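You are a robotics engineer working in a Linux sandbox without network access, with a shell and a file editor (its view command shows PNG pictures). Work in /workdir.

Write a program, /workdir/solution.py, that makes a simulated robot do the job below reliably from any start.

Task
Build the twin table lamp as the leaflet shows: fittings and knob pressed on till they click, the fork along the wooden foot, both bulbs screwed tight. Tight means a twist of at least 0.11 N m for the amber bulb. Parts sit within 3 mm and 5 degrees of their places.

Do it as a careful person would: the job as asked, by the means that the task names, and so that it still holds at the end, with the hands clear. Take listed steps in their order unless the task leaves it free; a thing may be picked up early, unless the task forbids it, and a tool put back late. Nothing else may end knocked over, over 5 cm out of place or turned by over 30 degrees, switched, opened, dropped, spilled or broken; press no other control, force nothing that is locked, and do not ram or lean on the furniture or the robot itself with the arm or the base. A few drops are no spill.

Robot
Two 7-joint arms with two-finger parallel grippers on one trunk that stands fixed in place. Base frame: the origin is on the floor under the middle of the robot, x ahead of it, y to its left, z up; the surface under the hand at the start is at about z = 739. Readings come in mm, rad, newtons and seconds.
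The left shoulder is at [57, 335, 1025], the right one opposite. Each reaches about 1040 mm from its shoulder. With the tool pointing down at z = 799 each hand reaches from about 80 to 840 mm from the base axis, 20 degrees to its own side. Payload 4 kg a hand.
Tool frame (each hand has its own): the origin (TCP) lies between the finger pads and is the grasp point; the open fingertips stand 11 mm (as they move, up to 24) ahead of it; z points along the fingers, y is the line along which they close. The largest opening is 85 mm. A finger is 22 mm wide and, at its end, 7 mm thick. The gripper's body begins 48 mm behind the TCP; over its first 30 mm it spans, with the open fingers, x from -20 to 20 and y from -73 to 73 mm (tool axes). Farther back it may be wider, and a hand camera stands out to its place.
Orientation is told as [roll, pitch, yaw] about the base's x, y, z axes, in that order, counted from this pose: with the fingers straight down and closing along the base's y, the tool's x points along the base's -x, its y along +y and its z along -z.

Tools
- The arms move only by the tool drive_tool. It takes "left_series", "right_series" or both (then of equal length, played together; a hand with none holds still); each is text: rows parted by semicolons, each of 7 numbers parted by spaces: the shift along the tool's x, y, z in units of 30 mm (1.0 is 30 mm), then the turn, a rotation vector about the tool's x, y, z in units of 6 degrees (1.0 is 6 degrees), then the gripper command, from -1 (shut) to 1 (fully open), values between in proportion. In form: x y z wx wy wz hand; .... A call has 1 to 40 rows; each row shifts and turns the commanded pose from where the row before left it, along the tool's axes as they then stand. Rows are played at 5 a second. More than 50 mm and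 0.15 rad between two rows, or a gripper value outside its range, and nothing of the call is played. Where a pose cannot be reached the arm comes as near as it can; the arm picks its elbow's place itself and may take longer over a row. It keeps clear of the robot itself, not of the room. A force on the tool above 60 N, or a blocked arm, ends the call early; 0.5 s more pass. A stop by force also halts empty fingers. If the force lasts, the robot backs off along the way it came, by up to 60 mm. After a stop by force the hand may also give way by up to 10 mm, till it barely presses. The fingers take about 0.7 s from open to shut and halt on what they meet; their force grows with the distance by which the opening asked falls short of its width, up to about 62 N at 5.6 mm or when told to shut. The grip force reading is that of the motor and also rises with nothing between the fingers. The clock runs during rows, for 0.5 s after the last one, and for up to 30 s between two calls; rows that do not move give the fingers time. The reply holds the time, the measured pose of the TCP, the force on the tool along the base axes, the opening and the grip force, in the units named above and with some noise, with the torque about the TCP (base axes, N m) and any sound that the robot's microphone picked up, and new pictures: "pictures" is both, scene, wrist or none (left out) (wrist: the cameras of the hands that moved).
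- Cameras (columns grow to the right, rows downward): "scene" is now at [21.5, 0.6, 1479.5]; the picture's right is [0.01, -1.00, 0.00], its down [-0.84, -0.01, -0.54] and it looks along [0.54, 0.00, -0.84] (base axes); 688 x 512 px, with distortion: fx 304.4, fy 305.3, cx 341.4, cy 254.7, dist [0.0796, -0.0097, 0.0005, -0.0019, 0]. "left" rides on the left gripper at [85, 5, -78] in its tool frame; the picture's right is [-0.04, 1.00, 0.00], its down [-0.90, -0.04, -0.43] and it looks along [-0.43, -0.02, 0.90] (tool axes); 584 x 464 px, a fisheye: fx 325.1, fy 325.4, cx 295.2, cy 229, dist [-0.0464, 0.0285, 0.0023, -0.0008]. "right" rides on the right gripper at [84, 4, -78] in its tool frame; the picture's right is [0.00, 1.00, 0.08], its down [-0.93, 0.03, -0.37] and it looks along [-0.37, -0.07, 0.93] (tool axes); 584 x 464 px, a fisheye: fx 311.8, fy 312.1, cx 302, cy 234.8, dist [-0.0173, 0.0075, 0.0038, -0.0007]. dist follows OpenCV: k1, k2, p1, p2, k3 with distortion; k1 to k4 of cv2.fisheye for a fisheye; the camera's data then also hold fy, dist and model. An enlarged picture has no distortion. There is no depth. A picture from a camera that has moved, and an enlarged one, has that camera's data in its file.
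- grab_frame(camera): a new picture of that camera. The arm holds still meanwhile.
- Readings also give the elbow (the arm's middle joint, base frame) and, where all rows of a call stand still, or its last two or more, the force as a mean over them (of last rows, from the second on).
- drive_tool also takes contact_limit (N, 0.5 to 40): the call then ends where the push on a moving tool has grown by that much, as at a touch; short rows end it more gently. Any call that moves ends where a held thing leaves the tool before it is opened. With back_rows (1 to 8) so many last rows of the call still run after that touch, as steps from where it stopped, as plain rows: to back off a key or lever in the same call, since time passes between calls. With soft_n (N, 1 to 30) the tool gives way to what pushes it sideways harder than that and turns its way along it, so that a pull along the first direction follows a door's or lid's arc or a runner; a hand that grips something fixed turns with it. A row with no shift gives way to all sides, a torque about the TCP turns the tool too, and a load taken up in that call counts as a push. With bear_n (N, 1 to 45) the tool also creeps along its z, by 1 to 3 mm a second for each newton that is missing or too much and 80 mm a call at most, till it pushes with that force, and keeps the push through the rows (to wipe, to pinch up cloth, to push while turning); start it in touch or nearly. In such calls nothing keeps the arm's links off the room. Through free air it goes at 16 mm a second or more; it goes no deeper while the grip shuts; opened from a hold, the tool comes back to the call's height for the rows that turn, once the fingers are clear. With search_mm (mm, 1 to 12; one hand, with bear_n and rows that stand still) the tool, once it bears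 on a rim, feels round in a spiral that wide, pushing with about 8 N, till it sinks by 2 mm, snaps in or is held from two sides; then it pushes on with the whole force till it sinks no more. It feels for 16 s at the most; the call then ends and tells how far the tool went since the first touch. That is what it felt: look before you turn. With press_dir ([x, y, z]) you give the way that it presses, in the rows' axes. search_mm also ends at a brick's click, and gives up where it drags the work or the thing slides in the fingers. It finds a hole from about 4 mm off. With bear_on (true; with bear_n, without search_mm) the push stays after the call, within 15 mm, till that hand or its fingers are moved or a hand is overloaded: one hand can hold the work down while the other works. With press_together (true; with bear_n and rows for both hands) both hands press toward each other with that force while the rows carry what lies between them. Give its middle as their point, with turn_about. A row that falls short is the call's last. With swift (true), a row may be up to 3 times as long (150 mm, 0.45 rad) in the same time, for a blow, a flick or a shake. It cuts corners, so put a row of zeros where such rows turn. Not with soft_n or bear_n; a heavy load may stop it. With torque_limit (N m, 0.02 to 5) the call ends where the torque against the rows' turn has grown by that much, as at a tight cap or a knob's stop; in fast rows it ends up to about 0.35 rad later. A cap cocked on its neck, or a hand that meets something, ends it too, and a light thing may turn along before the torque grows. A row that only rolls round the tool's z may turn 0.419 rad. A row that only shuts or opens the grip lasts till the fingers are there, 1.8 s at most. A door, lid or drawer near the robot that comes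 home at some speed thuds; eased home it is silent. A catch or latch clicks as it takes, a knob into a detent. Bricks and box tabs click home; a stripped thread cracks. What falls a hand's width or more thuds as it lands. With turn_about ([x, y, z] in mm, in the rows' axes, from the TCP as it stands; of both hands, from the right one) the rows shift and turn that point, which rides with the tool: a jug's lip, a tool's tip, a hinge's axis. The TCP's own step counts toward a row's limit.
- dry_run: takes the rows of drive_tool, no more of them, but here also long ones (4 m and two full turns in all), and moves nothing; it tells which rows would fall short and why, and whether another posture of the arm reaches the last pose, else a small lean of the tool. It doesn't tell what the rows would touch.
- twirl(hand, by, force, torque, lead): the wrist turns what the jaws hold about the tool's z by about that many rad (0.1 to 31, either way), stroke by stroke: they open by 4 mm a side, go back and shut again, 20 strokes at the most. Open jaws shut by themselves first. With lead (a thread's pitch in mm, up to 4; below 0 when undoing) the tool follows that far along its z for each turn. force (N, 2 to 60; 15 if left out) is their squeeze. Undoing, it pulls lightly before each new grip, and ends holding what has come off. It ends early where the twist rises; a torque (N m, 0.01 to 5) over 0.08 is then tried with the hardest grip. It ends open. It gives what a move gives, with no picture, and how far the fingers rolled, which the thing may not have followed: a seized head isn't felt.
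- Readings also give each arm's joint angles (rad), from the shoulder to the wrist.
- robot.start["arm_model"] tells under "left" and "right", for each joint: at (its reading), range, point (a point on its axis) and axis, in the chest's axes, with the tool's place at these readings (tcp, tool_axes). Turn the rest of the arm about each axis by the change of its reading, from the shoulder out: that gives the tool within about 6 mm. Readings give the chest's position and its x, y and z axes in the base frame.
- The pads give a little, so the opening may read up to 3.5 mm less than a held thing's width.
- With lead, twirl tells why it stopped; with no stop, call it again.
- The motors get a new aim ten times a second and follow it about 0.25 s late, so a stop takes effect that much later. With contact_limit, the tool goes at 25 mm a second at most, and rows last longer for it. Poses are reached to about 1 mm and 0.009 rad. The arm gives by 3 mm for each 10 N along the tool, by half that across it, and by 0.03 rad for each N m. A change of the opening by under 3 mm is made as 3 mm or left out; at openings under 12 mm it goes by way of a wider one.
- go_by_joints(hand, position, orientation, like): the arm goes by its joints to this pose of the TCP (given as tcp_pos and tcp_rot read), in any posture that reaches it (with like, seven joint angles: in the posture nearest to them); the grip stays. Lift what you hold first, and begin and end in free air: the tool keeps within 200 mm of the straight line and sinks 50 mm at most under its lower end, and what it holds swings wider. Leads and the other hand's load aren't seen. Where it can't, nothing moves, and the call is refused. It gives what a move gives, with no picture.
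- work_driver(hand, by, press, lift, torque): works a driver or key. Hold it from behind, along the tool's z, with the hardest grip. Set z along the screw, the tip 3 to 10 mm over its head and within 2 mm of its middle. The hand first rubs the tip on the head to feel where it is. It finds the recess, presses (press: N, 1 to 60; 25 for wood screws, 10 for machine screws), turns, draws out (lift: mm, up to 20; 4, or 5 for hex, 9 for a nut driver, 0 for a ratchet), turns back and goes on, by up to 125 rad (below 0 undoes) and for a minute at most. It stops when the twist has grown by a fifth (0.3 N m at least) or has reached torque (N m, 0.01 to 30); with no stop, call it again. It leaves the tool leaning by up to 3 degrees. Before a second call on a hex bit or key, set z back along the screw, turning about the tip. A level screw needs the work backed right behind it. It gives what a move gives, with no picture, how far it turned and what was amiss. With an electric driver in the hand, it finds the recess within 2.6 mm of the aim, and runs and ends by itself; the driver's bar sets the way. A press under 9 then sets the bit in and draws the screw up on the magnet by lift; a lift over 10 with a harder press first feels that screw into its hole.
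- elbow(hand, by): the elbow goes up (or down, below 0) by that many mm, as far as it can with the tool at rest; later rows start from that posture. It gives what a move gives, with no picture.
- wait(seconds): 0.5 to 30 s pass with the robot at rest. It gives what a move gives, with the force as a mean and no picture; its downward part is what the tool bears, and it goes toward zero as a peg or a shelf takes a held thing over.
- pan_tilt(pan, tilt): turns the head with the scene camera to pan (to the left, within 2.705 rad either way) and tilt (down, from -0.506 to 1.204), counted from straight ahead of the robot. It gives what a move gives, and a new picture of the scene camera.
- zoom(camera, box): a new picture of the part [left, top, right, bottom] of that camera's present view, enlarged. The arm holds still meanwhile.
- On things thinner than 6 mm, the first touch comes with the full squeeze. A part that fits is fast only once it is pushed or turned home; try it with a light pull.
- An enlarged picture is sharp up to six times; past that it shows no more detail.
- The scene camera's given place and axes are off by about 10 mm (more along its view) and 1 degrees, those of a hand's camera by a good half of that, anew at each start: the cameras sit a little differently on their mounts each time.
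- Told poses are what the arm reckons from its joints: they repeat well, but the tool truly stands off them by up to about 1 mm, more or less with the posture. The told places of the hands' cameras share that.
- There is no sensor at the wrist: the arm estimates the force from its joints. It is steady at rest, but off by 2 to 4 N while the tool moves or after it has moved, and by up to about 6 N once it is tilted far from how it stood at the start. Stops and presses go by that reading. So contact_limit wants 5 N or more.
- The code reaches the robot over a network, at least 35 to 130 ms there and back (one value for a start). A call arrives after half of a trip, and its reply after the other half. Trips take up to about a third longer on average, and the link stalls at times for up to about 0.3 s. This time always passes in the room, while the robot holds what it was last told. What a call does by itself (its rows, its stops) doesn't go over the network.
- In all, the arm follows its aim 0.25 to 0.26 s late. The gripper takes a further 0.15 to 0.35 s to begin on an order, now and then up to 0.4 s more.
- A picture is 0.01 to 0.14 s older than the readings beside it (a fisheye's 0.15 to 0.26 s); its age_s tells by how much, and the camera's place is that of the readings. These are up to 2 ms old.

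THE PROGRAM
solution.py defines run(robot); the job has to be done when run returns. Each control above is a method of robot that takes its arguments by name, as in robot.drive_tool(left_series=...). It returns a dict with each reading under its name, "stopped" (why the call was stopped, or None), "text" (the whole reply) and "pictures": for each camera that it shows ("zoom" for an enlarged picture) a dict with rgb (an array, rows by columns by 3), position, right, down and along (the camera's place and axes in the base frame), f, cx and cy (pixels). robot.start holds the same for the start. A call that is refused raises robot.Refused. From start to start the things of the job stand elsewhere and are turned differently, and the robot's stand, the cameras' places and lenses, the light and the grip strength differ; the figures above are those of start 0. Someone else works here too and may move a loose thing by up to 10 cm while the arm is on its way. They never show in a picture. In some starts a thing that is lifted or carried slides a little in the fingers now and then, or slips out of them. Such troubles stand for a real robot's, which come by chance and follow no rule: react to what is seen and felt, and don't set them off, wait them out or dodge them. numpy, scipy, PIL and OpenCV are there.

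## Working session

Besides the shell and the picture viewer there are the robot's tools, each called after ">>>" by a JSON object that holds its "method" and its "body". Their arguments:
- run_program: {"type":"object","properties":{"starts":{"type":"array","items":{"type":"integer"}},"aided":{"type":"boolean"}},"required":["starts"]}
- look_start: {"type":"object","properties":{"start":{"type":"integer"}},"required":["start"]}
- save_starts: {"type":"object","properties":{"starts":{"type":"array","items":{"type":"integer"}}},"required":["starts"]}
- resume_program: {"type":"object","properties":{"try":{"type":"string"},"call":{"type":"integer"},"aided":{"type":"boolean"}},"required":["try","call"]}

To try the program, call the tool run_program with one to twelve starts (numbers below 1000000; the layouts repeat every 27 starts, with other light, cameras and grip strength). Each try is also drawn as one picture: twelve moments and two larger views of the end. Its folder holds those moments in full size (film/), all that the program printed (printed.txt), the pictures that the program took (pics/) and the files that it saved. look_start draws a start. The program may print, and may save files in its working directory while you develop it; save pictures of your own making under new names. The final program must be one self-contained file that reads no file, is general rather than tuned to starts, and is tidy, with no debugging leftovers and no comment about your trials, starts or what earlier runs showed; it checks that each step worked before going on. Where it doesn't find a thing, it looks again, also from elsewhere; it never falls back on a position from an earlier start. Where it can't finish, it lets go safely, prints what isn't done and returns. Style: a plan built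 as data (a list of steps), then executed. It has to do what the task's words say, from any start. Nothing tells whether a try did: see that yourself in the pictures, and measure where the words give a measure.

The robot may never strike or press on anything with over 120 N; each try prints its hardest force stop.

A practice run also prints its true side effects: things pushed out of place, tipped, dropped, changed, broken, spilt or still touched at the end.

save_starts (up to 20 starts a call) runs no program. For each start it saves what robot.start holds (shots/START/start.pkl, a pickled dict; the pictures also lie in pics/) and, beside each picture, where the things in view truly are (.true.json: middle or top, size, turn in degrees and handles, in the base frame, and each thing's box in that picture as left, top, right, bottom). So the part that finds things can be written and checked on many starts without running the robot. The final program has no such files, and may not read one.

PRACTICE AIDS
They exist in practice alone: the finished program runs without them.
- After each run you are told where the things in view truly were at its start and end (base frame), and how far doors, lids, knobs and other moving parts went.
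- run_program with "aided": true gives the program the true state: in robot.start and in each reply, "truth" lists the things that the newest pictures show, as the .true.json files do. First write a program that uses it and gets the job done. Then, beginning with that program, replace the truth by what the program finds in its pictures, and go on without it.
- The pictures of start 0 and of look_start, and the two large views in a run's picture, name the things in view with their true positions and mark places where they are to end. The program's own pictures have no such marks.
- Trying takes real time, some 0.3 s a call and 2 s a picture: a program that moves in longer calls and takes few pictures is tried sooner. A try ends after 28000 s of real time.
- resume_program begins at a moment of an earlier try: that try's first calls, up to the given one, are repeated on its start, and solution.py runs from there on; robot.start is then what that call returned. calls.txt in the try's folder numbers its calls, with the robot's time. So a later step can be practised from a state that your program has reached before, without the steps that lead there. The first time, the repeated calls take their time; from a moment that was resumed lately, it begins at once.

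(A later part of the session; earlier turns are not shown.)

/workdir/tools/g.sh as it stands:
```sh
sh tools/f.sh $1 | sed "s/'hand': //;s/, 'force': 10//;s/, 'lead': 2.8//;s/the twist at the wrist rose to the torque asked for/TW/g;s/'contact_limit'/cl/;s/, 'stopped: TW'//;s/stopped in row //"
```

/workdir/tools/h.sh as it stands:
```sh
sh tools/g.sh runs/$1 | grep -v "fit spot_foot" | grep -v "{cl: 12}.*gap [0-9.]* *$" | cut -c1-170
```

```bash
cd /workdir && sh tools/h.sh 057_start8126 | sed -n 150,260p; ls runs | tail -8
```

```text
 #326 twirl r {'right', 'by': 21.0, 'torque': 0.06} t 658.1 [596.5 -182.7 963.3] F [0.8 0.7 1.1] gap 48.3 ['fingers rolled: 12.566', 'strokes: 5']
 #327 twirl r {'right', 'by': 1.5, 'force': 25, 'torque': 0.3} t 681.5 [597. -182.6 963.5] F [-0.6 0.6 0.7] gap 48.9 ['fingers rolled: 1.501', 'strokes: 2']
 #328 twirl r {'right', 'by': 1.5, 'force': 25, 'torque': 0.3} t 703.1 [597.3 -183.2 964.3] F [0.7 1.8 -0.6] gap 48.9 TW ['fingers rolled: 0.367', 'strokes: 2']
 #329 twirl r {'right', 'by': 1.5, 'force': 25, 'torque': 0.3} t 724.1 [597.3 -182.9 965. ] F [-0.7 1.4 0.2] gap 49.7 TW ['fingers rolled: 0.0', 'strokes: 2']
fit follow ? [339] d [0. 0.2 0. ] rot [0. 0. 0.1] m 0.76
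fit follow ? [339] d [-0.2 -0.2 0. ] rot [0. 0. 0.3] m 0.76
STEP screw_in second bulb call 339 cpu 110
way 232 right cost 61.0 width 34 lean 30 -44 [693.8 -337.5 767.8] [618.6 -76.2 959.2]
way 232 right cost 53.4 width 54 lean 0 0 [693.4 -319.9 761.4] [484.6 135.3 761.4]
fit sight bulb [353] d [1.2 1.2 -0. ] rot [0. -0. -1.3] m 0.71
fit sight bulb [355] d [0. -0.2 -0. ] rot [0. -0. -0.1] m 0.73
 #356 r {cl: 8} t 783.4 [693.9 -344.1 782.2] F [-0.2 1.2 2. ] gap 46.4 10 (right hand): TOUCH 
TROUBLE the fingers met something on their way to the bulb
fit fit foot [417, 398] d [0.1 0. 0. ] rot [0. 0. 0.4] m 0.60
fit follow ? [417, 388] d [-0.2 0.3 0. ] rot [0. 0. -0.4] m 0.63
fit update bulb [400, 388] d [-2.8 2.6 -0.7] rot [0.4 -0.2 0. ] m 0.06
way 236 right cost 68.0 width 34 lean 8 -67 [692.5 -331.6 769.6] [606.5 -56.8 954.6]
way 236 right cost 23.2 width 54 lean 0 0 [697.1 -319.1 761.4] [486.9 139.3 761.4]
fit sight bulb [435] d [2.1 -0.8 -0. ] rot [-0. 0. -2.2] m 0.72
fit sight bulb [437] d [0. -0.1 -0. ] rot [-0. -0. -0.5] m 0.73
 #438 r {cl: 8} t 954.3 [698.2 -320.5 761.2] F [0.4 1.5 0.3] gap 63.2 
fit sight_load bulb [441] d [0.1 1. 0.3] rot [-0. -0.1 -0. ] m 0.65
 #445 r {cl: 5} t 971.6 [486.8 139.7 761.8] F [0.2 -0.1 4. ] gap 53.2 
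way 351 right cost 5.1 width 34 lean 15 -59 [497.6 127.9 769.2] [607.1 -57.4 956.3]
fit sight bulb [457] d [-1.4 0.6 0. ] rot [0. 0. 2.] m 0.72
fit sight bulb [459] d [-0.2 0. 0. ] rot [0. -0. 0.2] m 0.75
 #460 r {cl: 8} t 1008.1 [496.2 129.9 769.6] F [-0.1 1. 0.6] gap 45.9 
fit sight_load bulb [463] d [0. 0.7 0. ] rot [0. 0.5 0. ] m 0.58
fit sight_load bulb [468] d [0.1 -0.3 0.3] rot [0. 1. -0.] m 0.68
fit sight_seat holder [469] d [1.3 -0.2 -0.9] rot [0. 0. -0.] m 0.82
fit sight_load bulb [471] d [-0.5 0.4 0. ] rot [0. 0.4 -0. ] m 0.67
fit sight_seat holder [469, 472] d [1.1 0. -0.5] rot [0. 0. -0.] m 0.82
togo 19.0 side [-0.1 -0.1]
 #474 r {cl: 6} t 1028.1 [605.9 -55.5 962.6] F [-2.6 1.5 1.6] gap 32.7 8 (right hand): TOUCH 
togo 7.8 side [0.1 0.2]
fit leave_in_seat bulb [478] d [-1.1 1.1 7.7] rot [0.2 0.1 0. ] m 0.54
fit locate_from_side holder [490] d [-0.3 0.6 0.1] rot [2.2 2.4 -0. ] m 0.80
fit locate_from_side holder [492] d [-0.8 0.7 0.1] rot [2.1 2.4 -0. ] m 0.83
 #493 l {cl: 8} t 1063.3 [618.5 -55.3 901.5] F [2.1 -1.4 -0.7] gap 71.3 
fit sight holder [496] d [0.7 -0.5 -0. ] rot [0. 0. -0.] m 0.73
 #498 r {cl: 8} t 1074.1 [617.4 -67. 967.2] F [-0.3 1.5 -2.1] gap 52.4 
 #500 twirl r {'right', 'by': 21.0, 'torque': 0.06} t 1144.9 [616. -66.1 962.4] F [0.6 2. -0.9] gap 49.7 TW ['fingers rolled: 14.312', 'strokes: 7']
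 #501 twirl r {'right', 'by': 1.5, 'force': 25, 'torque': 0.3} t 1158.2 [616.3 -66.3 962.7] F [1.3 1.9 -0.3] gap 48.3 TW ['fingers rolled: 0.192', 'strokes: 2']
 #502 twirl r {'right', 'by': 1.5, 'force': 25, 'torque': 0.3} t 1170.8 [615.7 -66. 962.9] F [0.6 2.8 -1.2] gap 48.3 TW ['fingers rolled: 0.0', 'strokes: 2']
fit follow ? [510] d [0.4 -0.4 0. ] rot [0. 0. -0.] m 0.78
fit follow ? [510] d [-0.4 -0.3 0. ] rot [0. 0. -0.3] m 0.77
STEP set_on first shade call 510 cpu 147
way 695 right cost 0.3 width 53 lean 0 0 [422.4 -7.2 803.8] [597.9 -181.4 962.4]
fit sight shade [518] d [-0.3 -0.6 -0. ] rot [0. 0. -0.] m 0.84
fit sight shade [520] d [0.3 -0. -0. ] rot [0. 0. -0.] m 0.81
 #521 r {cl: 8} t 1222.1 [423.3 -7.8 803.7] F [0. 1. 1.7] gap 65.1 
fit sight_load shade [524] d [0.4 0.3 0.4] rot [0.3 -0. -0. ] m 0.81
fit sight_load shade [527] d [-0.1 0.3 -0.8] rot [0.1 -0. -0. ] m 0.77
fit sight_seat holder [528] d [-0. -0. -0.2] rot [0. 0. -0.] m 0.68
fit sight_load shade [530] d [0.1 0. 0.6] rot [0.1 -0.1 0. ] m 0.80
fit sight_seat holder [528, 531] d [-0.2 0.1 -0. ] rot [0. 0. -0.] m 0.71
togo 72.2 side [-0.1 -0.5]
 #533 r {cl: 6} t 1241.7 [598.1 -180.9 961.5] F [0. 1. 0.6] gap 52.4 28 (right hand): TOUCH 
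togo -0.9 side [0.3 0.7]
fit leave_in_seat shade [537] d [-0.1 -0.3 -1. ] rot [0.1 -0.3 -0. ] m 0.96
STEP set_on second shade call 537 cpu 155
way 245 left cost 1.8 width 53 lean 15 15 [707.1 101.1 805.9] [613.6 -65. 964.6]
fit sight shade [545] d [0.4 0. -0. ] rot [0. 0. -0.] m 0.93
fit sight shade [547] d [-0.2 -0.1 0. ] rot [0. 0. -0.] m 0.87
 #548 l {cl: 8} t 1269.9 [707. 100.1 805.4] F [-0.8 -1.1 1.9] gap 65.1 
fit sight_load shade [552] d [0.3 0.5 -0.1] rot [-0.1 -0.5 -0. ] m 0.72
fit sight_load shade [555] d [0.1 -0.4 0.3] rot [0. 0.1 -0. ] m 0.71
fit sight_seat holder [556] d [-0.1 0.6 -0.4] rot [0. 0. -0.] m 0.78
fit sight_load shade [558] d [-0.3 -0.4 -0.3] rot [0. -0. 0.] m 0.72
fit sight_seat holder [556, 559] d [-0.3 0.7 -0.1] rot [0. 0. -0.] m 0.78
togo 72.5 side [-0.3 -0.7]
 #561 l {cl: 6} t 1287.9 [612.9 -63.7 992.3] F [0.3 -0.9 0.9] gap 51.6 18 (left hand): TOUCH 
togo 27.6 side [-0.2 -0.8]
 #563 l {cl: 25} t 1293.0 [613.1 -64.3 1046.9] F [1.1 -1.3 0.3] gap 51.6 
fit sight_load shade [566] d [0. 0.3 0.2] rot [-0.1 -0. 0. ] m 0.72
fit sight_seat holder [567] d [-0.3 0.9 -0.3] rot [0. 0. -0.] m 0.77
fit sight_load shade [569] d [0.3 0.4 -0. ] rot [0. -0. 0.] m 0.72
fit sight_seat holder [567, 570] d [-0.3 0.7 -0.4] rot [0. 0. -0.] m 0.80
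togo 73.5 side [-0.3 0.3]
 #572 l {cl: 6} t 1305.9 [612.2 -62.8 964.5] F [2. -1.7 1. ] gap 51.6 28 (left hand): TOUCH 
togo 0.1 side [-0.5 -0.5]
fit leave_in_seat shade [576] d [-0.2 0.2 -1.3] rot [-0.4 -0. 0. ] m 0.98
STEP straighten fork call 576 cpu 161
fit follow ? [579] d [0.2 0.1 0. ] rot [0. 0. 0.2] m 0.75
fit follow ? [579] d [-0.4 0.1 0. ] rot [0. 0. -0.] m 0.75
END cpu 163 rss 488
054_start81002
054_start81017
055_start81017
056_start81017
057_start5417
057_start5426
057_start81017
057_start8126
```

```bash
cd /workdir && cat src/70_planner.py
```

```text
# ---------------------------------------------------------------- choosing grips and ways

@dataclass(frozen=True)
class Grip:
    """A zone on a part's axis where the fingers can pinch it."""
    width: float
    floor: float             # the fingertips reach down to this height on the part
    heights: tuple           # the pinch point lies between these
    skews: tuple = (0, 0.1)  # how far the closing line must and may point along the axis
    across: bool = False     # the fingers must close along the part's y
    plumb: bool = False      # the fingers must point straight down, so that their whole width reaches low
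    spare: float = 12.0      # how much wider than the part the fingers open
    aside: tuple = (0, 0)    # how far the zone stands off the part's axis, along its x and y
    cost: float = 0.0


GRIPS = {
    "foot": [Grip(27.5, 39, (47, 52), aside=(0, 12))],
    "knob": [Grip(28, 4.5, (9, 16))],
    "stem": [Grip(19.8, 56, (60, 75)), Grip(19.8, 22, (33, 38), cost=3)],
    "fork": [Grip(27.5, 24, (30, 44), across=True), Grip(20, 50.5, (57, 62), cost=5), Grip(27.5, 0, (7, 7), cost=5)],
    "cap": [Grip(27, 4, (8, 15))],
    "holder": [Grip(28, 28, (36, 45)), Grip(20, 0, (1, 1), cost=3)],
    "bulb": [Grip(36, 40, (40, 40), (0, 0.5)), Grip(36, 40, (40, 40), (0, 0.72), spare=8, cost=6),
             *(Grip(57, 27, (27, 27), (0.955, 1), plumb=True, spare=9, aside=(x, -5), cost=14 + abs(x) / 3)
               for x in (-5, 0, 5))],  # end to end, for a bulb that lies against something
    "shade": [Grip(56, 48, (50, 66))],
}
BRIM = Grip(56, 0, (15, 15), spare=18)  # where a holder is steadied, well below the hand that turns its bulb
NECK = 28.0                             # the height on a bulb down to which the turning fingers reach
PAD_DEPTH, PAD_HALF_WIDTH = 8.5, 11.0   # the pinch point lies this far from a pad's end and from its sides
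LIFT, HOVER = 32.0, 62.0


@dataclass(eq=False)
class Hold:
    part: Part
    held: np.ndarray  # the part's pose in the tool frame
    width: float
    spare: float = 12.0

    @property
    def opening(self):
        return round(self.width + self.spare)

    def tool(self, pose):
        """The tool's pose that puts the part at this pose."""
        return pose @ inverse(self.held)

    def locate(self, tool, view):
        """The part's pose between the fingers, and the merit; it counts as having slid only if that fits far better."""
        kind, shape, thought, closing = self.part.kind, self.part.shape, tool @ self.held, tool[:3, 1]
        pinch, sideways = apply(tool, Z * (fingertip(self.width) - PAD_DEPTH)), np.cross(closing, thought[:3, 2])
        plane = [unit(np.cross(apply(thought, shape.middle) - view.eye, closing)), 0.4 * closing]
        swivel = 0.2 * (kind == "fork")
        moves = freedom(1.5, 1, 1.5, 0.01, 0.04, swivel / 6, axes=tool)
        guesses = swivelled(shape, thought, thought[:3, 2], spaced(-swivel, swivel, 0.05))
        pose, merit = locate(shape, guesses, [view], moves, span=4, plane=plane)
        for tilt, gain in [(0, 0)] if kind == "cap" else [(0.16, 0.06), (0.72, 0.1)]:  # a cap's outline shows no tilt
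            if merit < 0.57:
                roll = min(tilt, 0.24) * (kind == "bulb")
                guesses = [shift(-Z * sunk) @ turn(closing * by + sideways * aside, pinch) @ thought
                           for sunk, by, aside in grid([0, 6], spaced(-tilt, tilt, 0.08), spaced(-roll, roll, 0.16))]
                slid = locate(shape, guesses, [view], 2 * moves, span=8, plane=plane)
                pose, merit = slid if slid[1] > merit + gain else (pose, merit)
        return pose, merit


@dataclass
class Way:
    """How an arm takes a part up, and where it can then put it."""
    cost: float
    arm: Arm
    hold: Hold
    pick: np.ndarray
    place: np.ndarray = None


def by_cost(ways):
    return sorted((way for way in ways if np.isfinite(way.cost)), key=lambda way: way.cost)


def backed(tool, by):
    return tool @ shift(-Z * by)


def hover(arm, tool):
    """The pose from which the tool comes in, and to which it goes back."""
    return arm.raised(backed(tool, HOVER), backed(tool, HOVER)[2, 3])


class Planner:
    """Weighs poses and paths against the arms' reach and the things on the table."""

    def __init__(self, rig, bench):
        self.rig, self.bench = rig, bench
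        self.missed = []  # tool poses at which taking or putting down went wrong

    def clearances(self, arm, cloud, poses, without):
        """How near points that ride on the tool come to the table, the clutter, the other hand and each part."""
        points = np.vstack([apply(pose, cloud) for pose in poses])
        gaps = [points[:, 2].min() - self.bench.table, self.bench.clutter_distance(points).min()]
        hands = [(PALM, other.pose) for other in self.rig.arms if other is not arm]
        for shape, pose in hands + self.bench.things(without):
            near = points[length(points - apply(pose, shape.middle)) < shape.radius + 30]
            gaps.append(shape.distance(apply(inverse(pose), near)).min() if len(near) else 30)
        return np.array(gaps)

    def cost(self, arm, hold, tool, lift):
        """How bad it is to close or open the fingers at this pose, with the part going straight up or down by lift."""
        poses = [tool, backed(tool, LIFT), shift(Z * lift) @ tool, hover(arm, tool)]
        strain = max(arm.strain(pose) for pose in poses)
        if np.isinf(strain):
            return strain
        table, *gaps = self.clearances(arm, hand_points(hold.opening), poses, hold.part)
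        if min(table, *gaps[1:]) < 0:  # clutter only adds to the cost: the map shows it larger than it is
            return np.inf
        misses = sum(3 * (abs(tool - pose)[:3, :3].max() < 0.3) + 3 * (abs(tool[:3, 1] @ pose[:3, 1]) > 0.8)
                     for pose in self.missed if length((tool - pose)[:3, 3]) < 25)
        crowding = sum((max(0, 15 - gap) / 10) ** 2 + 2 * max(0, 4 - gap) + 20 * (gap < 0) for gap in gaps)
        return strain + misses + crowding

    def holds(self, part, grips, leans):
        """All ways in which fingers that close level can pinch the part, as (cost, hold, tool pose)."""
        scale, axis, ground = self.bench.scale, part.pose[:3, 2], part.shape.lowest(part.pose)
        for grip, yaw, lean in itertools.product(grips, ROUND, np.radians(leans)):
            closing = ring(np.array(heading(part.pose[:3, 0]) + yaw))
            skew = abs(closing @ axis)
            if (not grip.skews[0] <= skew <= grip.skews[1] or grip.plumb and lean
                    or grip.across and abs(closing @ part.pose[:3, 1]) < 0.99):
                continue
            ahead = apply(turn(closing * lean), -Z)
            side = np.cross(closing, ahead)
            height = grip.floor * scale - PAD_DEPTH * (ahead @ axis) + PAD_HALF_WIDTH * abs(side @ axis)
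            pinch = apply(part.pose, scale * np.array([*grip.aside, np.clip(height / scale, *grip.heights)]))
            pinch[2] = max(pinch[2], ground + 3 + PAD_DEPTH * np.cos(lean) + PAD_HALF_WIDTH * abs(np.sin(lean)))
            tool = backed(frame(side, closing, ahead, pinch), fingertip(grip.width * scale) - PAD_DEPTH)
            pose = part.pose if part.has_heading else part.pose @ turn(Z * yaw * np.sign(axis[2]))
            yield grip.cost + abs(lean) + 2 * lean ** 2 + 3 * skew, \
                Hold(part, inverse(tool) @ pose, grip.width * scale, grip.spare), tool

    def picks(self, part, grips=(), leans=np.arange(-60, 61, 7.5), lift=LIFT):
        """Ways of taking hold of the part, best first; the leans of the tool are in degrees."""
        ways = []
        for cost, hold, tool in self.holds(part, grips or GRIPS[part.kind], leans):
            if part.shape.distance(apply(inverse(hold.held), hand_points(hold.opening))).min() > 0.8:
                ways += [Way(cost + self.cost(arm, hold, tool, lift), arm, hold, tool) for arm in self.rig.arms]
        return by_cost(ways)

    def from_above(self, part, height, width, leans=(0,)):
        """Ways of bringing the fingertips down to a height on the part's axis, best first."""
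        ways = []
        for arm, yaw, lean in itertools.product(self.rig.arms, ROUND, leans):
            tool = tool_pose(part.pose[:3, 3] + Z * height, yaw, lean * np.cross(unit(part.middle - arm.shoulder), Z))
            tool = backed(tool, fingertip(width))
            hold = Hold(part, inverse(tool) @ part.pose, width)
            ways.append(Way(10 * lean + self.cost(arm, hold, tool, 0), arm, hold, tool))
        return by_cost(ways)

    def first_feasible(self, ways):
        """The first of the ways that the robot can follow, with no lift between pick and place; or None."""
        for way in ways[:30]:
            there = self.route(way.arm, way.arm.pose, hover(way.arm, way.pick), None)
            onward = [] if way.place is None else [way.place, hover(way.arm, way.place)]
            if there and way.arm.can_follow([*there, way.pick, *onward]):
                return way
        return None

    def pressing(self, step, leans=(0,)):
        """How the shut fingertips can bear on the step's part, or None."""
        part = self.bench.fitted(step)
        return self.first_feasible(self.from_above(part, part.shape.top, 0, leans))

    def turning(self, step):
        """How one hand can steady the holder from the side, camera down, while the other turns the bulb; or None."""
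        turns = self.from_above(self.bench.fitted(step), NECK * self.bench.scale, 40)
        pinches = [way for way in self.picks(self.bench.lamp[step.onto], [BRIM], (-70, 70)) if way.pick[2, 0] < 0]
        pairs = [(self.first_feasible([way for way in pinches if way.arm is arm]),
                  self.first_feasible([way for way in turns if way.arm is not arm])) for arm in self.rig.arms]
        return min(filter(all, pairs), key=lambda pair: pair[0].cost + pair[1].cost, default=None)

    def slides(self, by):
        """Ways of taking the lamp by its middle and sliding it, best first: the lower the grip, the better."""
        ways = [way for part in self.bench.lamp.values() if part.kind in ("foot", "stem", "fork", "cap")
                for way in self.picks(part, leans=np.arange(-70, 71, 10), lift=0)]
        self.bench.move_lamp(shift(by))
        for way in ways:
            way.place = shift(by) @ way.pick
            way.cost += self.cost(way.arm, way.hold, way.place, 0) + (way.pick[2, 3] - self.bench.table) / 6
        self.bench.move_lamp(shift(-by))
        return by_cost(ways)

    def placings(self, way, goals, lift, most_lean):
        """The way, carried on to each of the part's goal poses that suits it, best first."""
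        arm, hold, ways = way.arm, way.hold, []
        end_on = max(0, 0.9 - angle(apply(inverse(hold.held), arm.mount[:3, 3]) - hold.part.shape.middle, Z))
        for tool in map(hold.tool, goals):
            lean = angle(tool[:3, 2], -Z)
            if lean < most_lean:
                cost = 2 * lean + 2 * lean ** 2 + end_on * (10 if hold.part.kind == "bulb" else 1)
                ways.append(Way(way.cost + cost + self.cost(arm, hold, tool, lift), arm, hold, way.pick, tool))
        return by_cost(ways)

    def transfer(self, picks, goals, lift, most_lean):
        """The best way from one of the picks to one of the goals that the robot can follow, or None."""
        ways = []
        for pick in picks:
            if len(ways) > 8 and pick.cost > ways[8].cost:
                break
            ways = by_cost(ways + self.placings(pick, goals, lift, most_lean)[:2])
        for way in ways[:20]:
            arm, lifted, above = way.arm, shift(Z * LIFT) @ way.pick, shift(Z * lift) @ way.place
            there = self.route(arm, arm.pose, hover(arm, way.pick), None)
            onward = there and self.route(arm, lifted, above, way.hold)
            if onward and arm.can_follow([*there, way.pick, lifted, *onward, way.place]):
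                return way
        return None

    def detour(self, picks):
        """The best way of bringing one of the parts to a better place on the table, given their picks; or None."""
        ways = [(self.transfer(picks[part], goals, LIFT, 1.2), rank)
                for part in picks for rank, goals in enumerate(self.bench.resting_poses(part))]
        return best_of([(None, -np.inf), *((way, -way.cost - 15 * rank) for way, rank in ways if way)])[0]

    @staticmethod
    def cloud(hold):
        """Points on the hand and on what it holds."""
        if hold is None:
            return hand_points(WIDEST)
        return np.vstack([hand_points(round(hold.width)), apply(hold.held, hold.part.shape.skin(5)[0])])

    def is_roomy(self, arm, pose):
        return self.clearances(arm, self.cloud(None), [pose], None).min() > 25

    def is_near_lamp(self, arm, pose):
        """Whether the lamp, if it is moved, can be in the way of the hand at this pose."""
        points, foot = apply(pose, self.cloud(arm.hold)), self.bench.lamp["foot"]
        low = points[points[:, 2] < self.bench.lamp_points[:, 2].max() + 10]
        return bool((length((low - foot.middle)[:, :2]) < foot.shape.radius + STRAY).any())

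    def route(self, arm, start, end, hold, least_margin=6):
        """Waypoints from start to end, over the loose things and if possible over the lamp; None if there are none."""
        cloud, load = self.cloud(hold), hold and hold.part
        at_ends = self.clearances(arm, cloud, [start, end], load)
        floors = self.bench.table + np.arange(115, 330, 35)
        over_lamp = max(self.bench.lamp_points[:, 2].max() + 26, floors[0])
        for margin, floor in itertools.product(sorted({20, 6, least_margin})[::-1], (over_lamp, *floors)):
            up, down = (arm.climb(pose, floor - apply(pose, cloud)[:, 2].min()) for pose in (start, end))
            corners = up + down[::-1]
            poses = arm.path([start, *corners, end], 15, 0.12)
            if margin > 6 and np.isinf(sum(map(arm.strain, corners))) or not all(map(arm.reaches, poses[2:])):
                continue
            if (self.clearances(arm, cloud, poses, load) > np.minimum(at_ends - 3, margin)).all():
                return [*corners, end]
        return None

    def vantage(self, arm, above, mouth):
        """A pose near the given one from which the camera sees the mouth of a seat past the held part."""
        hold, rim = arm.hold, mouth + 14 * ring(ROUND)
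        options = []
        for share, aside, rise in itertools.product((0.25, 0.5, 0.75, 1), (-45, 0, 45), (0, 20, 50, 90)):
            pose = shift(share * (mouth - (above @ arm.mount)[:3, 3]) * [1, 1, 0]) @ above @ shift(Y * aside)
            pose = arm.raised(pose, pose[2, 3] + rise)
            camera = pose @ arm.mount
            ray, back = mouth - camera[:3, 3], inverse(pose @ hold.held)
            line = arm.line(above, pose, 10, 1)
            if (np.isfinite(arm.strain(pose)) and angle(ray, camera[:3, 2]) < 0.5 and length(ray) > 100
                    and self.clearances(arm, self.cloud(hold), line, hold.part).min() > 6):
                hidden = hold.part.shape.hides(apply(back, rim), apply(back, camera[:3, 3])).mean()
                options.append((pose, -2 * hidden - angle(ray, -Z) - abs(rise - 20) / 200 - abs(aside) / 300))
        ranked = (pose for pose, _ in sorted(options, key=lambda option: -option[1]))
        return next((pose for pose in ranked if self.route(arm, arm.pose, pose, hold)), above)
```

```bash
cd /workdir && sed -n 1,330p src/80_builder.py
```

```text
# ---------------------------------------------------------------- doing the steps

TABLE_GUESS = 739.0
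STATIONS = [(440, 320, 0.1), (570, 330, 0.4), (720, 320, 0.45), (720, 80, 0.45), (570, 90, 0.4), (410, 80, 0.3)]
CIRCUIT = [(2.4, 0, 0), (1.2, 0.1, 0.45), (1.2, 0.1, -0.4), (0, 0.45, 0), (-1.2, 0.1, 0.4), (-1.2, 0.1, -0.45),
           (-2.4, 0.15, 0)]
ATTEMPTS = 8
THREAD = (11.0, 21.0)    # a bulb is home after a turn that lies between these
SNUG, TIGHT = 0.06, 0.3  # twists in N m; the job asks for 0.11, and the arm feels them only roughly


class LampMoved(Trouble):
    """The lamp has been seen at a new place."""


class PartTurned(Trouble):
    """A part points another way than was thought."""


class Builder:
    """Looks, takes the parts and fits them."""

    def __init__(self, robot):
        self.rig = Rig(robot)
        self.bench = self.planner = None
        self.watchful = False  # whether the head's camera can make out the foot
        self.tight = False     # whether the present bulb has been tightened
        self.doubts = []

    # ---- moving and looking

    def travel(self, arm, pose):
        """Takes an arm to the pose through free air, with the other one parked unless it holds the lamp."""
        for other in self.rig.arms:
            if other is not arm and not other.hold:
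                self.park(other)
        self.move(arm, pose)

    def park(self, arm):
        """Takes an arm out of the way; as long as it seems hemmed in, it feels its way up and out."""
        if length(arm.position - arm.parking[:3, 3]) > 15:
            way_out = [arm.pose, *arm.climb(arm.pose, arm.parking[2, 3] + 30 - arm.position[2]), arm.parking]
            for stage in arm.path(way_out, 70, 0.5):
                if not self.planner or self.planner.route(arm, arm.pose, arm.parking, arm.hold, 1.5):
                    break
                self.feel_along(arm, [stage])
            self.move(arm, arm.parking)
            arm.untwist()

    def move(self, arm, pose):
        """Goes to the pose; where the way ends near the lamp it goes in slow stages, with an eye on that."""
        waypoints = self.planner.route(arm, arm.pose, pose, arm.hold, 1.5) if self.planner else [pose]
        if not waypoints:
            raise Trouble(f"the {arm.hand} arm has no clear way")
        wary = []
        while self.planner and waypoints and self.planner.is_near_lamp(arm, waypoints[-1]):
            wary.insert(0, waypoints.pop())
        arm.go(arm.pose, *waypoints, step=30 if arm.hold else 45)
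        self.feel_along(arm, wary)

    def feel_along(self, arm, waypoints):
        for stage in arm.path([arm.pose, *waypoints], 70, 0.5):
            self.watch_lamp()
            if arm.feel(stage, limit=12, step=5):
                raise Trouble(f"the {arm.hand} hand met something on its way")

    def watch_lamp(self):
        """Sees by the head's camera whether someone has moved the lamp."""
        foot = self.bench.lamp["foot"]
        pose, merit = self.bench.spot_foot(self.rig.look(foot.middle, foot.shape.radius + STRAY))
        if self.watchful and merit > CREDIBLE and length((pose - foot.pose)[:3, 3]) > 6:
            self.bench.move_lamp(pose @ inverse(foot.pose))
            raise LampMoved("the lamp has been moved")

    def tour(self, arm, poses):
        """Wide pictures from as many of the poses as the arm can get to."""
        arm.asked_gap, views = WIDEST, []
        for pose in poses:
            if np.isfinite(arm.strain(pose)) and (not self.planner or self.planner.is_roomy(arm, pose)):
                self.travel(arm, pose)
                views.append(arm.look_wide())
        return views

    def look_over_table(self, outward):
        return [view for arm in self.rig.arms for view in self.tour(arm, [
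            tool_pose([x, arm.side * (y + outward), TABLE_GUESS + 300], arm.side * np.pi, (0, -lean))
            for x, y, lean in STATIONS])]

    def look_round(self, arm, point, distance):
        """Pictures of a point from all sides: the circuit lists the hand's roll and its outward and sideways lean."""
        bearing = heading(point - arm.shoulder)
        out, sideways = ring(bearing + np.array([0, np.pi / 2]))
        turns = [tool_pose([0, 0, 0], bearing + np.pi + roll, out * aside - sideways * ahead)
                 for roll, ahead, aside in CIRCUIT]
        poses = [shift(point - apply(turned @ arm.mount, Z * distance)) @ turned for turned in turns]
        return self.tour(arm, [arm.raised(pose, max(pose[2, 3], TABLE_GUESS + 155)) for pose in poses])

    def get_bearings(self, outward):
        """Finds the foot, calibrates both hand cameras on it, and takes stock."""
        views, shape = self.look_over_table(outward), SHAPES["foot"].scaled(0.97)
        learn_table_colour(views, TABLE_GUESS)
        rough, merit = rough_foot(shape, Volume(views, TABLE_GUESS))
        if merit < CREDIBLE:
            raise Trouble("the foot is not to be seen")
        for arm in self.rig.arms[::-1]:
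            views += self.look_round(arm, apply(rough, shape.middle), 260)
            arm.go(arm.raised(arm.pose, TABLE_GUESS + 260))
        found = calibrate(shape, rough, views)
        if found is None:
            raise Trouble("the pictures of the foot disagree")
        bench = Bench(found[0], 0.97 * found[1])
        bench.update(Volume(views, bench.table), PLAN[0])
        self.calibrate_head(bench)
        self.bench, self.planner = bench, Planner(self.rig, bench)

    def calibrate_head(self, bench):
        """Makes the head's camera see the foot where the hands' cameras see it."""
        self.clear_hands()
        foot = bench.lamp["foot"]
        view = self.rig.look(foot.middle, foot.shape.radius + STRAY)
        learn_table_colour([view], bench.table)
        seen, merit = apparent_pose(foot.shape, bench.spot_foot(view)[0], view)
        view.lens.fix = inverse(view.told) @ foot.pose @ inverse(seen) @ view.pose
        self.watchful = merit > CREDIBLE

    def take_stock(self, step, outward):
        views = self.look_over_table(outward)
        for arm in self.rig.arms[::-1]:
            views += self.look_round(arm, np.array([560, arm.side * (100 + outward), self.bench.table]), 380)
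        self.bench.update(Volume(views, self.bench.table), step)

    def sight(self, arm, part, guess):
        """A part's pose, measured from near by."""
        view = arm.look(apply(guess, part.shape.middle), part.shape.radius + 12)
        pose, merit = part.locate(guess, [view], self.bench.things(part), 1.5 if part.kind == "fork" else 0.3)
        if merit < CREDIBLE:
            raise Trouble(f"the {part.kind} is not where it was")
        if angle(pose[:3, 2], guess[:3, 2]) > 0.35:
            part.pose = pose
            raise PartTurned(f"the {part.kind} points another way")
        return pose

    @staticmethod
    def sight_load(arm):
        """Measures how the part sits in the fingers; returns how far that is from what was thought."""
        hold, tool = arm.hold, arm.pose
        shape, thought = hold.part.shape, tool @ hold.held
        pose, merit = hold.locate(tool, arm.look(apply(thought, shape.middle), shape.radius + 10))
        if merit < CREDIBLE:
            raise Trouble(f"the {hold.part.kind} does not show in the fingers as it should")
        hold.held = inverse(tool) @ pose
        return length(pose[:3, 3] - thought[:3, 3])

    def sight_seat(self, arm, step, views):
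        """Adds a picture of the step's seat to the views; returns the seat's pose by all of them."""
        owner = self.bench.lamp[step.onto]
        views.append(arm.look(self.mouth(step), 40))
        if arm.hold:
            views[-1].screens.append((arm.hold.part.shape, arm.pose @ arm.hold.held))
        swivel = 0.06 * (owner.kind == "fork")
        guesses = swivelled(owner.shape, owner.pose, Z, sorted({-swivel, 0, swivel}, key=abs))
        screens = self.bench.things(owner, *self.bench.loose)
        pose, merit = locate(owner.shape, guesses, views, freedom(4, 4, 0.7, 0, 0, swivel / 2), screens, span=8)
        if merit < CREDIBLE:
            self.watch_lamp()
            raise Trouble(f"the {step.onto} is not where it was")
        return self.bench.seat(step, pose)

    def sight_lamp(self):
        """Measures from above how foot and fork stand."""
        self.clear_hands()
        middle = self.bench.lamp.get("fork", self.bench.lamp["foot"]).middle
        arm = min(self.rig.arms, key=lambda arm: abs(length(arm.shoulder - middle) - 580))
        bearing = heading(middle - arm.shoulder)
        turned = tool_pose([0, 0, 0], bearing + np.pi, -0.4 * ring(np.array(bearing + np.pi / 2)))
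        arm.asked_gap = WIDEST
        self.travel(arm, arm.raised(shift(middle - apply(turned @ arm.mount, Z * 290)) @ turned, middle[2] + 185))
        if not self.bench.follow_lamp([arm.look(middle, 170)]):
            raise Trouble("the lamp is not where it was")

    def mouth(self, step):
        return self.bench.seat(step)[:3, 3] + Z * min(step.depth, 15)

    # ---- taking and putting down

    def take(self, way):
        """Closes the fingers on a part."""
        arm, hold, part = way.arm, way.hold, way.hold.part
        arm.asked_gap = hold.opening
        self.planner.missed.append(way.pick)
        self.travel(arm, hover(arm, way.pick))
        pose = self.sight(arm, part, way.pick @ hold.held)
        arm.go(backed(hold.tool(pose), LIFT))
        pose = self.sight(arm, part, pose)
        if arm.feel(hold.tool(pose)):
            raise Trouble(f"the fingers met something on their way to the {part.kind}")
        arm.settle(hold.tool(pose))
        centred = hold.held[1, 3]
        hold.held = inverse(arm.pose) @ pose
        hold.held[1, 3] = centred
        arm.open_to(0)
        if abs(arm.gap - hold.width) > 4:
            arm.open_to(hold.opening)
            raise Trouble(f"the fingers did not close on the {part.kind}")
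        arm.hold = hold
        self.planner.missed.pop()

    def take_up(self, way):
        self.take(way)
        way.arm.go(shift(Z * LIFT) @ way.arm.pose, step=10)
        self.sight_load(way.arm)

    def let_go(self, arm):
        arm.open_to(arm.hold.opening)
        self.back_off(arm)

    @staticmethod
    def back_off(arm):
        arm.go(backed(arm.pose, LIFT), hover(arm, arm.pose), step=15)

    def placing(self, arm, goals, lift, most_lean):
        """The tool's best pose for putting what it holds at one of the goals, or None."""
        for way in self.planner.placings(Way(0, arm, arm.hold, arm.pose), goals, lift, most_lean)[:10]:
            route = self.planner.route(arm, arm.pose, shift(Z * lift) @ way.place, arm.hold, 1.5)
            if route and arm.can_follow([*route, way.place]):
                return way.place
        return None

    def put_down(self, arm):
        """Puts the held part on a free spot of the table, as near to upright as it goes, or else straight down."""
        tools = (self.placing(arm, goals, LIFT, 1.25) for goals in self.bench.resting_poses(arm.hold.part))
        tool = next((tool for tool in tools if tool is not None), None)
        if tool is not None:
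            self.planner.missed.append(tool)
            self.travel(arm, shift(Z * LIFT) @ tool)
            self.planner.missed.pop()
        part = arm.hold.part
        height = part.shape.lowest(arm.pose @ arm.hold.held) - self.bench.table
        for stage in arm.line(arm.pose, shift(-Z * (height + 2)) @ arm.pose, 70, 1):
            if arm.feel(stage, limit=5):
                break
        part.pose = self.bench.at_rest(part, arm.pose @ arm.hold.held)
        if tool is None:
            self.planner.missed.append(arm.pose)
        self.let_go(arm)

    def within_reach(self, find_way, step):
        """The way that is found for the step once the lamp has been slid as near as it takes, or None."""
        for _ in range(8):
            self.clear_hands()
            way = find_way(step)
            if way or not (self.shift_lamp() or self.make_room()):
                return way
        return None

    def make_room(self):
        """Moves a loose part that bars the lamp's way toward the robot; tells whether it could."""
        ahead = 40 * unit(self.bench.homeward)
        parts = [part for part in self.bench.loose if self.bench.lamp_gap(part.middle - ahead) < part.shape.radius]
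        way = self.planner.detour({part: self.planner.picks(part) for part in parts})
        if way:
            self.take_up(way)
            self.put_down(way.arm)
        return bool(way)

    def shift_lamp(self, crowded=()):
        """Slides the lamp to where the hands have more room and reach; tells whether it could."""
        self.clear_hands()
        by = self.bench.better_stand(crowded)
        way = by is not None and self.planner.first_feasible(self.planner.slides(by))
        if not way:
            return False
        self.take(way)
        arm, start, lift = way.arm, way.arm.pose, 5 if way.hold.part.kind == "foot" else 1.5
        for offset in (Z * lift, Z * lift + by, by - Z * lift / 2):
            if arm.feel(shift(offset) @ start, limit=25):
                break
        self.bench.move_lamp(shift((arm.position - start[:3, 3]) * [1, 1, 0]))
        self.let_go(arm)
        self.sight_lamp()
        return True

    def seated_poses(self, step, seat):
        """The poses that the part may have in its seat."""
        along_foot = heading(self.bench.lamp["foot"].pose[:3, 0]) + np.array([0, np.pi])
        return [shift(seat[:3, 3]) @ turn(Z * yaw) for yaw in (along_foot if step.kind == "fork" else ROUND)]

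    def entry(self, step):
        """The goals of a step, the height from which the part comes down, and how far the tool may lean."""
        return (self.seated_poses(step, self.bench.seat(step)), step.depth * self.bench.scale + 10,
                1.25 if step.kind == "bulb" else 0.6)

    def fetch(self, step):
        """Takes up a part so that it can go into its seat; one that lies badly is put down better first."""
        for bearable in (14, 25, np.inf, np.inf, np.inf):
            parts = [part for part in self.bench.loose if part.kind == step.kind]
            if not parts:
                raise Trouble(f"no {step.kind} is to be seen")
            self.clear_hands()
            picks = {part: self.planner.picks(part) for part in parts}
            direct = self.planner.transfer(by_cost(sum(picks.values(), [])), *self.entry(step))
            detour = self.planner.detour(picks) if not direct or direct.cost > bearable else None
            way = detour if detour and (not direct or detour.cost < direct.cost - 10) else direct
            if way:
                crowded = way.cost > bearable and self.bench.crowds(way.hold.part, 45)
            else:
                crowded = any(self.bench.crowds(part, 110) for part in parts)
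            if (crowded or not direct and length(self.bench.homeward) > 170) and self.shift_lamp(parts):
                continue
            if not way:
                break
            with contextlib.suppress(PartTurned):
                self.take_up(way)
                if way is direct:
                    return way.arm
                self.put_down(way.arm)
        raise Trouble(f"no hand can take the {step.kind} to its seat")

    # ---- fitting

    def line_up(self, arm, step):
        """Brings the held part right over the mouth of its seat; returns the seat's measured pose."""
        goals, lift, most_lean = self.entry(step)
        tool = self.placing(arm, goals, lift, most_lean + 0.15)
        if tool is None:
            raise Trouble(f"the {step.kind} cannot get to its seat as it is held")
        self.travel(arm, self.planner.vantage(arm, shift(Z * lift) @ tool, self.mouth(step)))
        self.sight_load(arm)
        views = []
        seat = self.sight_seat(arm, step, views)
```

```bash
cd /workdir && sed -n 330,591p src/80_builder.py
```

```text
        seat = self.sight_seat(arm, step, views)
        for _ in range(3):
            arm.go(self.over_seat(arm, step, seat, lift), step=20)
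            if self.sight_load(arm) < 1.5:
                break
        seat = self.sight_seat(arm, step, views)
        arm.go(self.over_seat(arm, step, seat, lift - 6))
        arm.settle(self.over_seat(arm, step, seat, lift - 6))
        return seat

    def over_seat(self, arm, step, seat, height):
        """The nearest pose of the tool at which the held part stands upright over the seat."""
        now = arm.pose @ arm.hold.held
        goal = shift(seat[:3, 3] - now[:3, 3]) @ turn(swing(now[:3, 2], Z), now[:3, 3]) @ now
        if step.kind == "fork":
            goal = max(self.seated_poses(step, seat), key=lambda pose: pose[:3, 0] @ now[:3, 0])
        return shift(Z * height) @ arm.hold.tool(goal)

    @staticmethod
    def left_to_go(arm, seat):
        return (arm.pose @ arm.hold.held)[2, 3] - seat[2, 3]

    def lower(self, arm, seat):
        """Lowers the held part and tells whether it touched. A fork is kept along the foot: its click may lock it."""
        is_fork = arm.hold.part.kind == "fork"
        for height in (7, -8) if is_fork else (-8,):
            touched = arm.feel(shift(Z * (height - self.left_to_go(arm, seat))) @ arm.pose, limit=6)
            if is_fork and not self.rig.clicked:
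                self.sight_load(arm)
                self.turn_along_foot(arm, arm.pose @ arm.hold.held)
            if touched:
                return True
        return False

    def turn_along_foot(self, arm, pose):
        """Turns the hand about the axis of a fork in this pose, till that lies along the foot."""
        twist = self.bench.twist(pose)
        if abs(twist) > np.radians(1):
            arm.feel(turn(-Z * twist, pose[:3, 3]) @ arm.pose, limit=25)

    def enter(self, arm, step, within):
        """Leads the held part into its seat till it is within so many mm of home; returns the seat's pose."""
        for _ in range(4):
            try:
                seat = self.line_up(arm, step)
                touched = self.lower(arm, seat)
                if not self.rig.clicked:
                    self.watch_lamp()
                for force, options in ((20 if step.action == "press_on" else 9, {}), (9, {"search_mm": 3})):
                    if within < self.left_to_go(arm, seat) < 25:
                        arm.bear(force, **options)
                        arm.bear(1)
                if self.rig.clicked or touched and self.left_to_go(arm, seat) < within:
                    return seat
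            except LampMoved as moved:
                print(f"{step.name}: {moved}")
            rise = max(step.depth + 10 - self.left_to_go(arm, self.bench.seat(step)), 0)
            arm.feel(shift(Z * rise) @ arm.pose, limit=25)
        raise Trouble(f"the {step.kind} does not go into its seat")

    def leave_in_seat(self, arm, step, seat):
        """Lets the part go and sees that it stays; returns the pose in which it is seen."""
        part = self.bench.lamp[step.name] = arm.hold.part
        self.bench.loose = [other for other in self.bench.loose if other is not part]
        part.pose = shift(Z * max(self.left_to_go(arm, seat), 0)) @ seat
        self.let_go(arm)
        pose, merit = self.bench.in_seat(step, seat, [arm.look(part.middle, part.shape.radius + 12)])
        if merit < CREDIBLE:
            raise Trouble(f"the {step.name} does not show in its seat")
        part.pose[:3, :3] = pose[:3, :3]
        return pose

    def press(self, arm, forces):
        """Pushes down harder and harder till there is a click, then eases off."""
        for force in forces:
            if not self.rig.clicked:
                arm.bear(force)
        arm.bear(1)

    def press_on(self, step, flips=2):
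        """Presses a part into its seat till it clicks: as it is held, and if need be with the shut fingertips."""
        if step.kind == "cap" and step.name in self.bench.lamp and not self.rig.clicked:
            self.take_off(step)
        if step.name not in self.bench.lamp:
            self.within_reach(self.planner.pressing, step)
            arm, self.rig.clicked = self.fetch(step), False
            seat = self.enter(arm, step, step.depth * self.bench.scale - 3)
            self.press(arm, (14, 22))
            self.leave_in_seat(arm, step, seat)
        part = self.bench.lamp[step.name]
        if not self.rig.clicked:
            if step.kind == "fork" and abs(self.bench.twist(part.pose)) > np.radians(1.5):
                self.straighten(step)
            self.press_with_fingertips(step)
        part.pose[2, 3] = self.bench.seat(step)[2, 3]
        if not self.rig.clicked and step.kind == "stem" and flips:  # its two ends look alike
            part.pose = turn(X * np.pi, part.middle) @ part.pose
            self.bench.loose.append(self.bench.lamp.pop(step.name))
            self.press_on(step, flips - 1)
        elif not self.rig.clicked:
            self.doubts.append(f"the {step.name} sits home, but no click was heard")

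    def take_off(self, step):
        """Puts a part that may sit cocked back on the table, unless it withstands a light pull."""
        way = self.planner.first_feasible(self.planner.picks(self.bench.lamp[step.name]))
        if way:
            self.take(way)
            start = way.arm.pose
            if way.arm.feel(shift(Z * LIFT) @ start, limit=7):
                way.arm.feel(start, limit=25)
            else:
                self.bench.loose.append(self.bench.lamp.pop(step.name))
            self.clear_hands()

    def press_with_fingertips(self, step):
        """Bears squarely on the part; only if that is out of reach, at a lean, which tends to cock it."""
        part = self.bench.lamp[step.name]
        for _ in range(2):
            way = self.within_reach(self.planner.pressing, step) or self.planner.pressing(step, (0.08, 0.15, 0.3))
            if not way:
                raise Trouble(f"no hand can press on the {step.name}")
            home = self.bench.seat(step)[2, 3]
            if not self.come_down(way, part, gap=0, beyond=10 + part.pose[2, 3] - home):
                raise Trouble(f"the fingers did not meet the {step.name}")
            self.press(way.arm, (25, 35, 45, 54))
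            proud = (way.arm.pose @ way.hold.held)[2, 3] - home
            self.back_off(way.arm)
            if self.rig.clicked:
                return
            self.planner.missed.append(way.pick)
        if not -4 < proud < 2 + PAD_HALF_WIDTH * angle(way.pick[:3, 2], -Z):
            raise Trouble(f"the {step.name} has not clicked home")

    def come_down(self, way, guide, gap, beyond=0):
        """Lowers a hand on to the lamp, aiming by the guide; tells whether it touched something."""
        arm, way.arm.asked_gap = way.arm, gap
        self.travel(arm, hover(arm, way.pick))
        tool = shift((self.sight(arm, guide, guide.pose) - guide.pose)[:3, 3]) @ way.pick
        arm.go(shift(Z * 30) @ tool)
        arm.settle(shift(Z * 30) @ tool)
        touched = arm.feel(shift(-Z * beyond) @ tool)
        self.watch_lamp()
        return touched

    def set_on(self, step):
        """Sets a shade over its bulb; it is down on the holder's brim if its top is right over the holder."""
        def is_askew(pose, seat):
            return length((apply(pose, 2 * self.bench.shapes[step.kind].middle) - seat[:3, 3])[:2]) > 4

        if step.name in self.bench.lamp and is_askew(self.bench.lamp[step.name].pose, self.bench.seat(step)):
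            self.bench.loose.append(self.bench.lamp.pop(step.name))
        if step.name not in self.bench.lamp:
            arm = self.fetch(step)
            seat = self.enter(arm, step, 6)
            if is_askew(self.leave_in_seat(arm, step, seat), seat):
                raise Trouble(f"the {step.name} does not sit on its holder")

    def screw_in(self, step):
        """Stands a bulb in its socket and turns it tight, while the other hand keeps the holder from turning along."""
        if step.name not in self.bench.lamp:
            self.within_reach(self.planner.turning, step)
            arm = self.fetch(step)
            self.leave_in_seat(arm, step, self.enter(arm, step, 11 * self.bench.scale))
        if not self.tight:
            ways = self.within_reach(self.planner.turning, step)
            if not ways:
                raise Trouble(f"the two hands cannot get at the {step.name}")
            self.turn_bulb(step, *ways)
            self.sight_lamp()
        if not self.tight:
            raise Trouble(f"the {step.name} does not get tight")

    def turn_bulb(self, step, steadying, turning):
        arm, bulb = turning.arm, turning.hold.part
        self.take(steadying)
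        if self.come_down(turning, self.bench.lamp[step.onto], turning.hold.opening):
            raise Trouble(f"the fingers met something on their way to the {step.name}")
        self.tight = self.run_down(arm) and self.tighten(arm)
        bulb.pose = self.bench.seat(step)
        arm.open_to(turning.hold.opening)
        self.back_off(arm)
        arm.unwind()

    @staticmethod
    def run_down(arm):
        """Turns a bulb gently and tells whether it got home; one that jams on the way is cocked, and is undone."""
        rolled = 0.0
        for torque in (SNUG, SNUG, 2 * SNUG, 3 * SNUG):
            rolled += arm.twirl(THREAD[1] - rolled, 10, torque)[0]
            if rolled > THREAD[0]:
                return True
        arm.twirl(-THREAD[1], 25, 2 * TIGHT)
        return False

    @staticmethod
    def tighten(arm):
        """Twists a snug bulb till it gives no more; tells whether it came to that."""
        twists = (arm.twirl(1.5, 25, TIGHT) for _ in range(8))
        return any(resisted and rolled < 0.08 for rolled, resisted in twists)

    def straighten(self, step):
        """Sees whether the fork lies along the foot, and turns it if not: by a shade, once these are on."""
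        fork = self.bench.lamp[step.name]
        shades = [part for part in self.bench.crown if part.kind == "shade"]
        for allowed in np.radians([3, 3.5, 4.5] if shades else [1.5, 2, 2.5, 3]):
            self.sight_lamp()
            if abs(self.bench.twist(fork.pose)) < allowed:
                return
            self.clear_hands()
            way = self.planner.first_feasible(by_cost(sum(map(self.planner.picks, shades or [fork]), [])))
            if way:
                self.take(way)
                self.turn_along_foot(way.arm, fork.pose)
                self.let_go(way.arm)
        raise Trouble("the fork does not lie along the foot")

    # ---- the whole job

    def clear_hands(self):
        """Puts down whatever is held and takes both hands out of the way."""
        for arm in sorted(self.rig.arms, key=lambda arm: (bool(arm.hold), arm.position[2])):
            if arm.hold and arm.hold.part in self.bench.lamp.values():
                self.let_go(arm)
            elif arm.hold:
                self.put_down(arm)
            elif self.planner and not self.planner.is_roomy(arm, arm.pose):
                with contextlib.suppress(Trouble):
                    self.back_off(arm)
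            self.park(arm)

    def carry_out(self, step):
        """Does a step; after trouble it clears the hands, looks over the table anew and tries again."""
        self.rig.clicked = self.tight = False
        for attempt in range(ATTEMPTS):
            outward = (0, 0, 200, -60)[attempt % 4]
            try:
                if self.bench and attempt:
                    with contextlib.suppress(LampMoved):
                        self.watch_lamp()
                self.clear_hands()
                if not self.bench:
                    self.get_bearings(outward)
                elif attempt:
                    self.take_stock(step, outward)
                getattr(self, step.action)(step)
                return True
            except (Trouble, ValueError, cv2.error) as trouble:  # the last two come of pictures that show too little
                print(f"{step.name}: {trouble}")
        return False


def run(robot):
    builder = Builder(robot)
    for arm in builder.rig.arms:
        arm.unwind()
    undone = list(itertools.dropwhile(builder.carry_out, PLAN))
    try:
        builder.clear_hands()
    except Trouble as trouble:
        builder.doubts.append(f"the hands are not clear, since {trouble}")
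    faults = [f"{step.action} {step.name}" for step in undone] + builder.doubts
    print("Not done: " + "; ".join(faults) if faults else "The lamp is built.")
```

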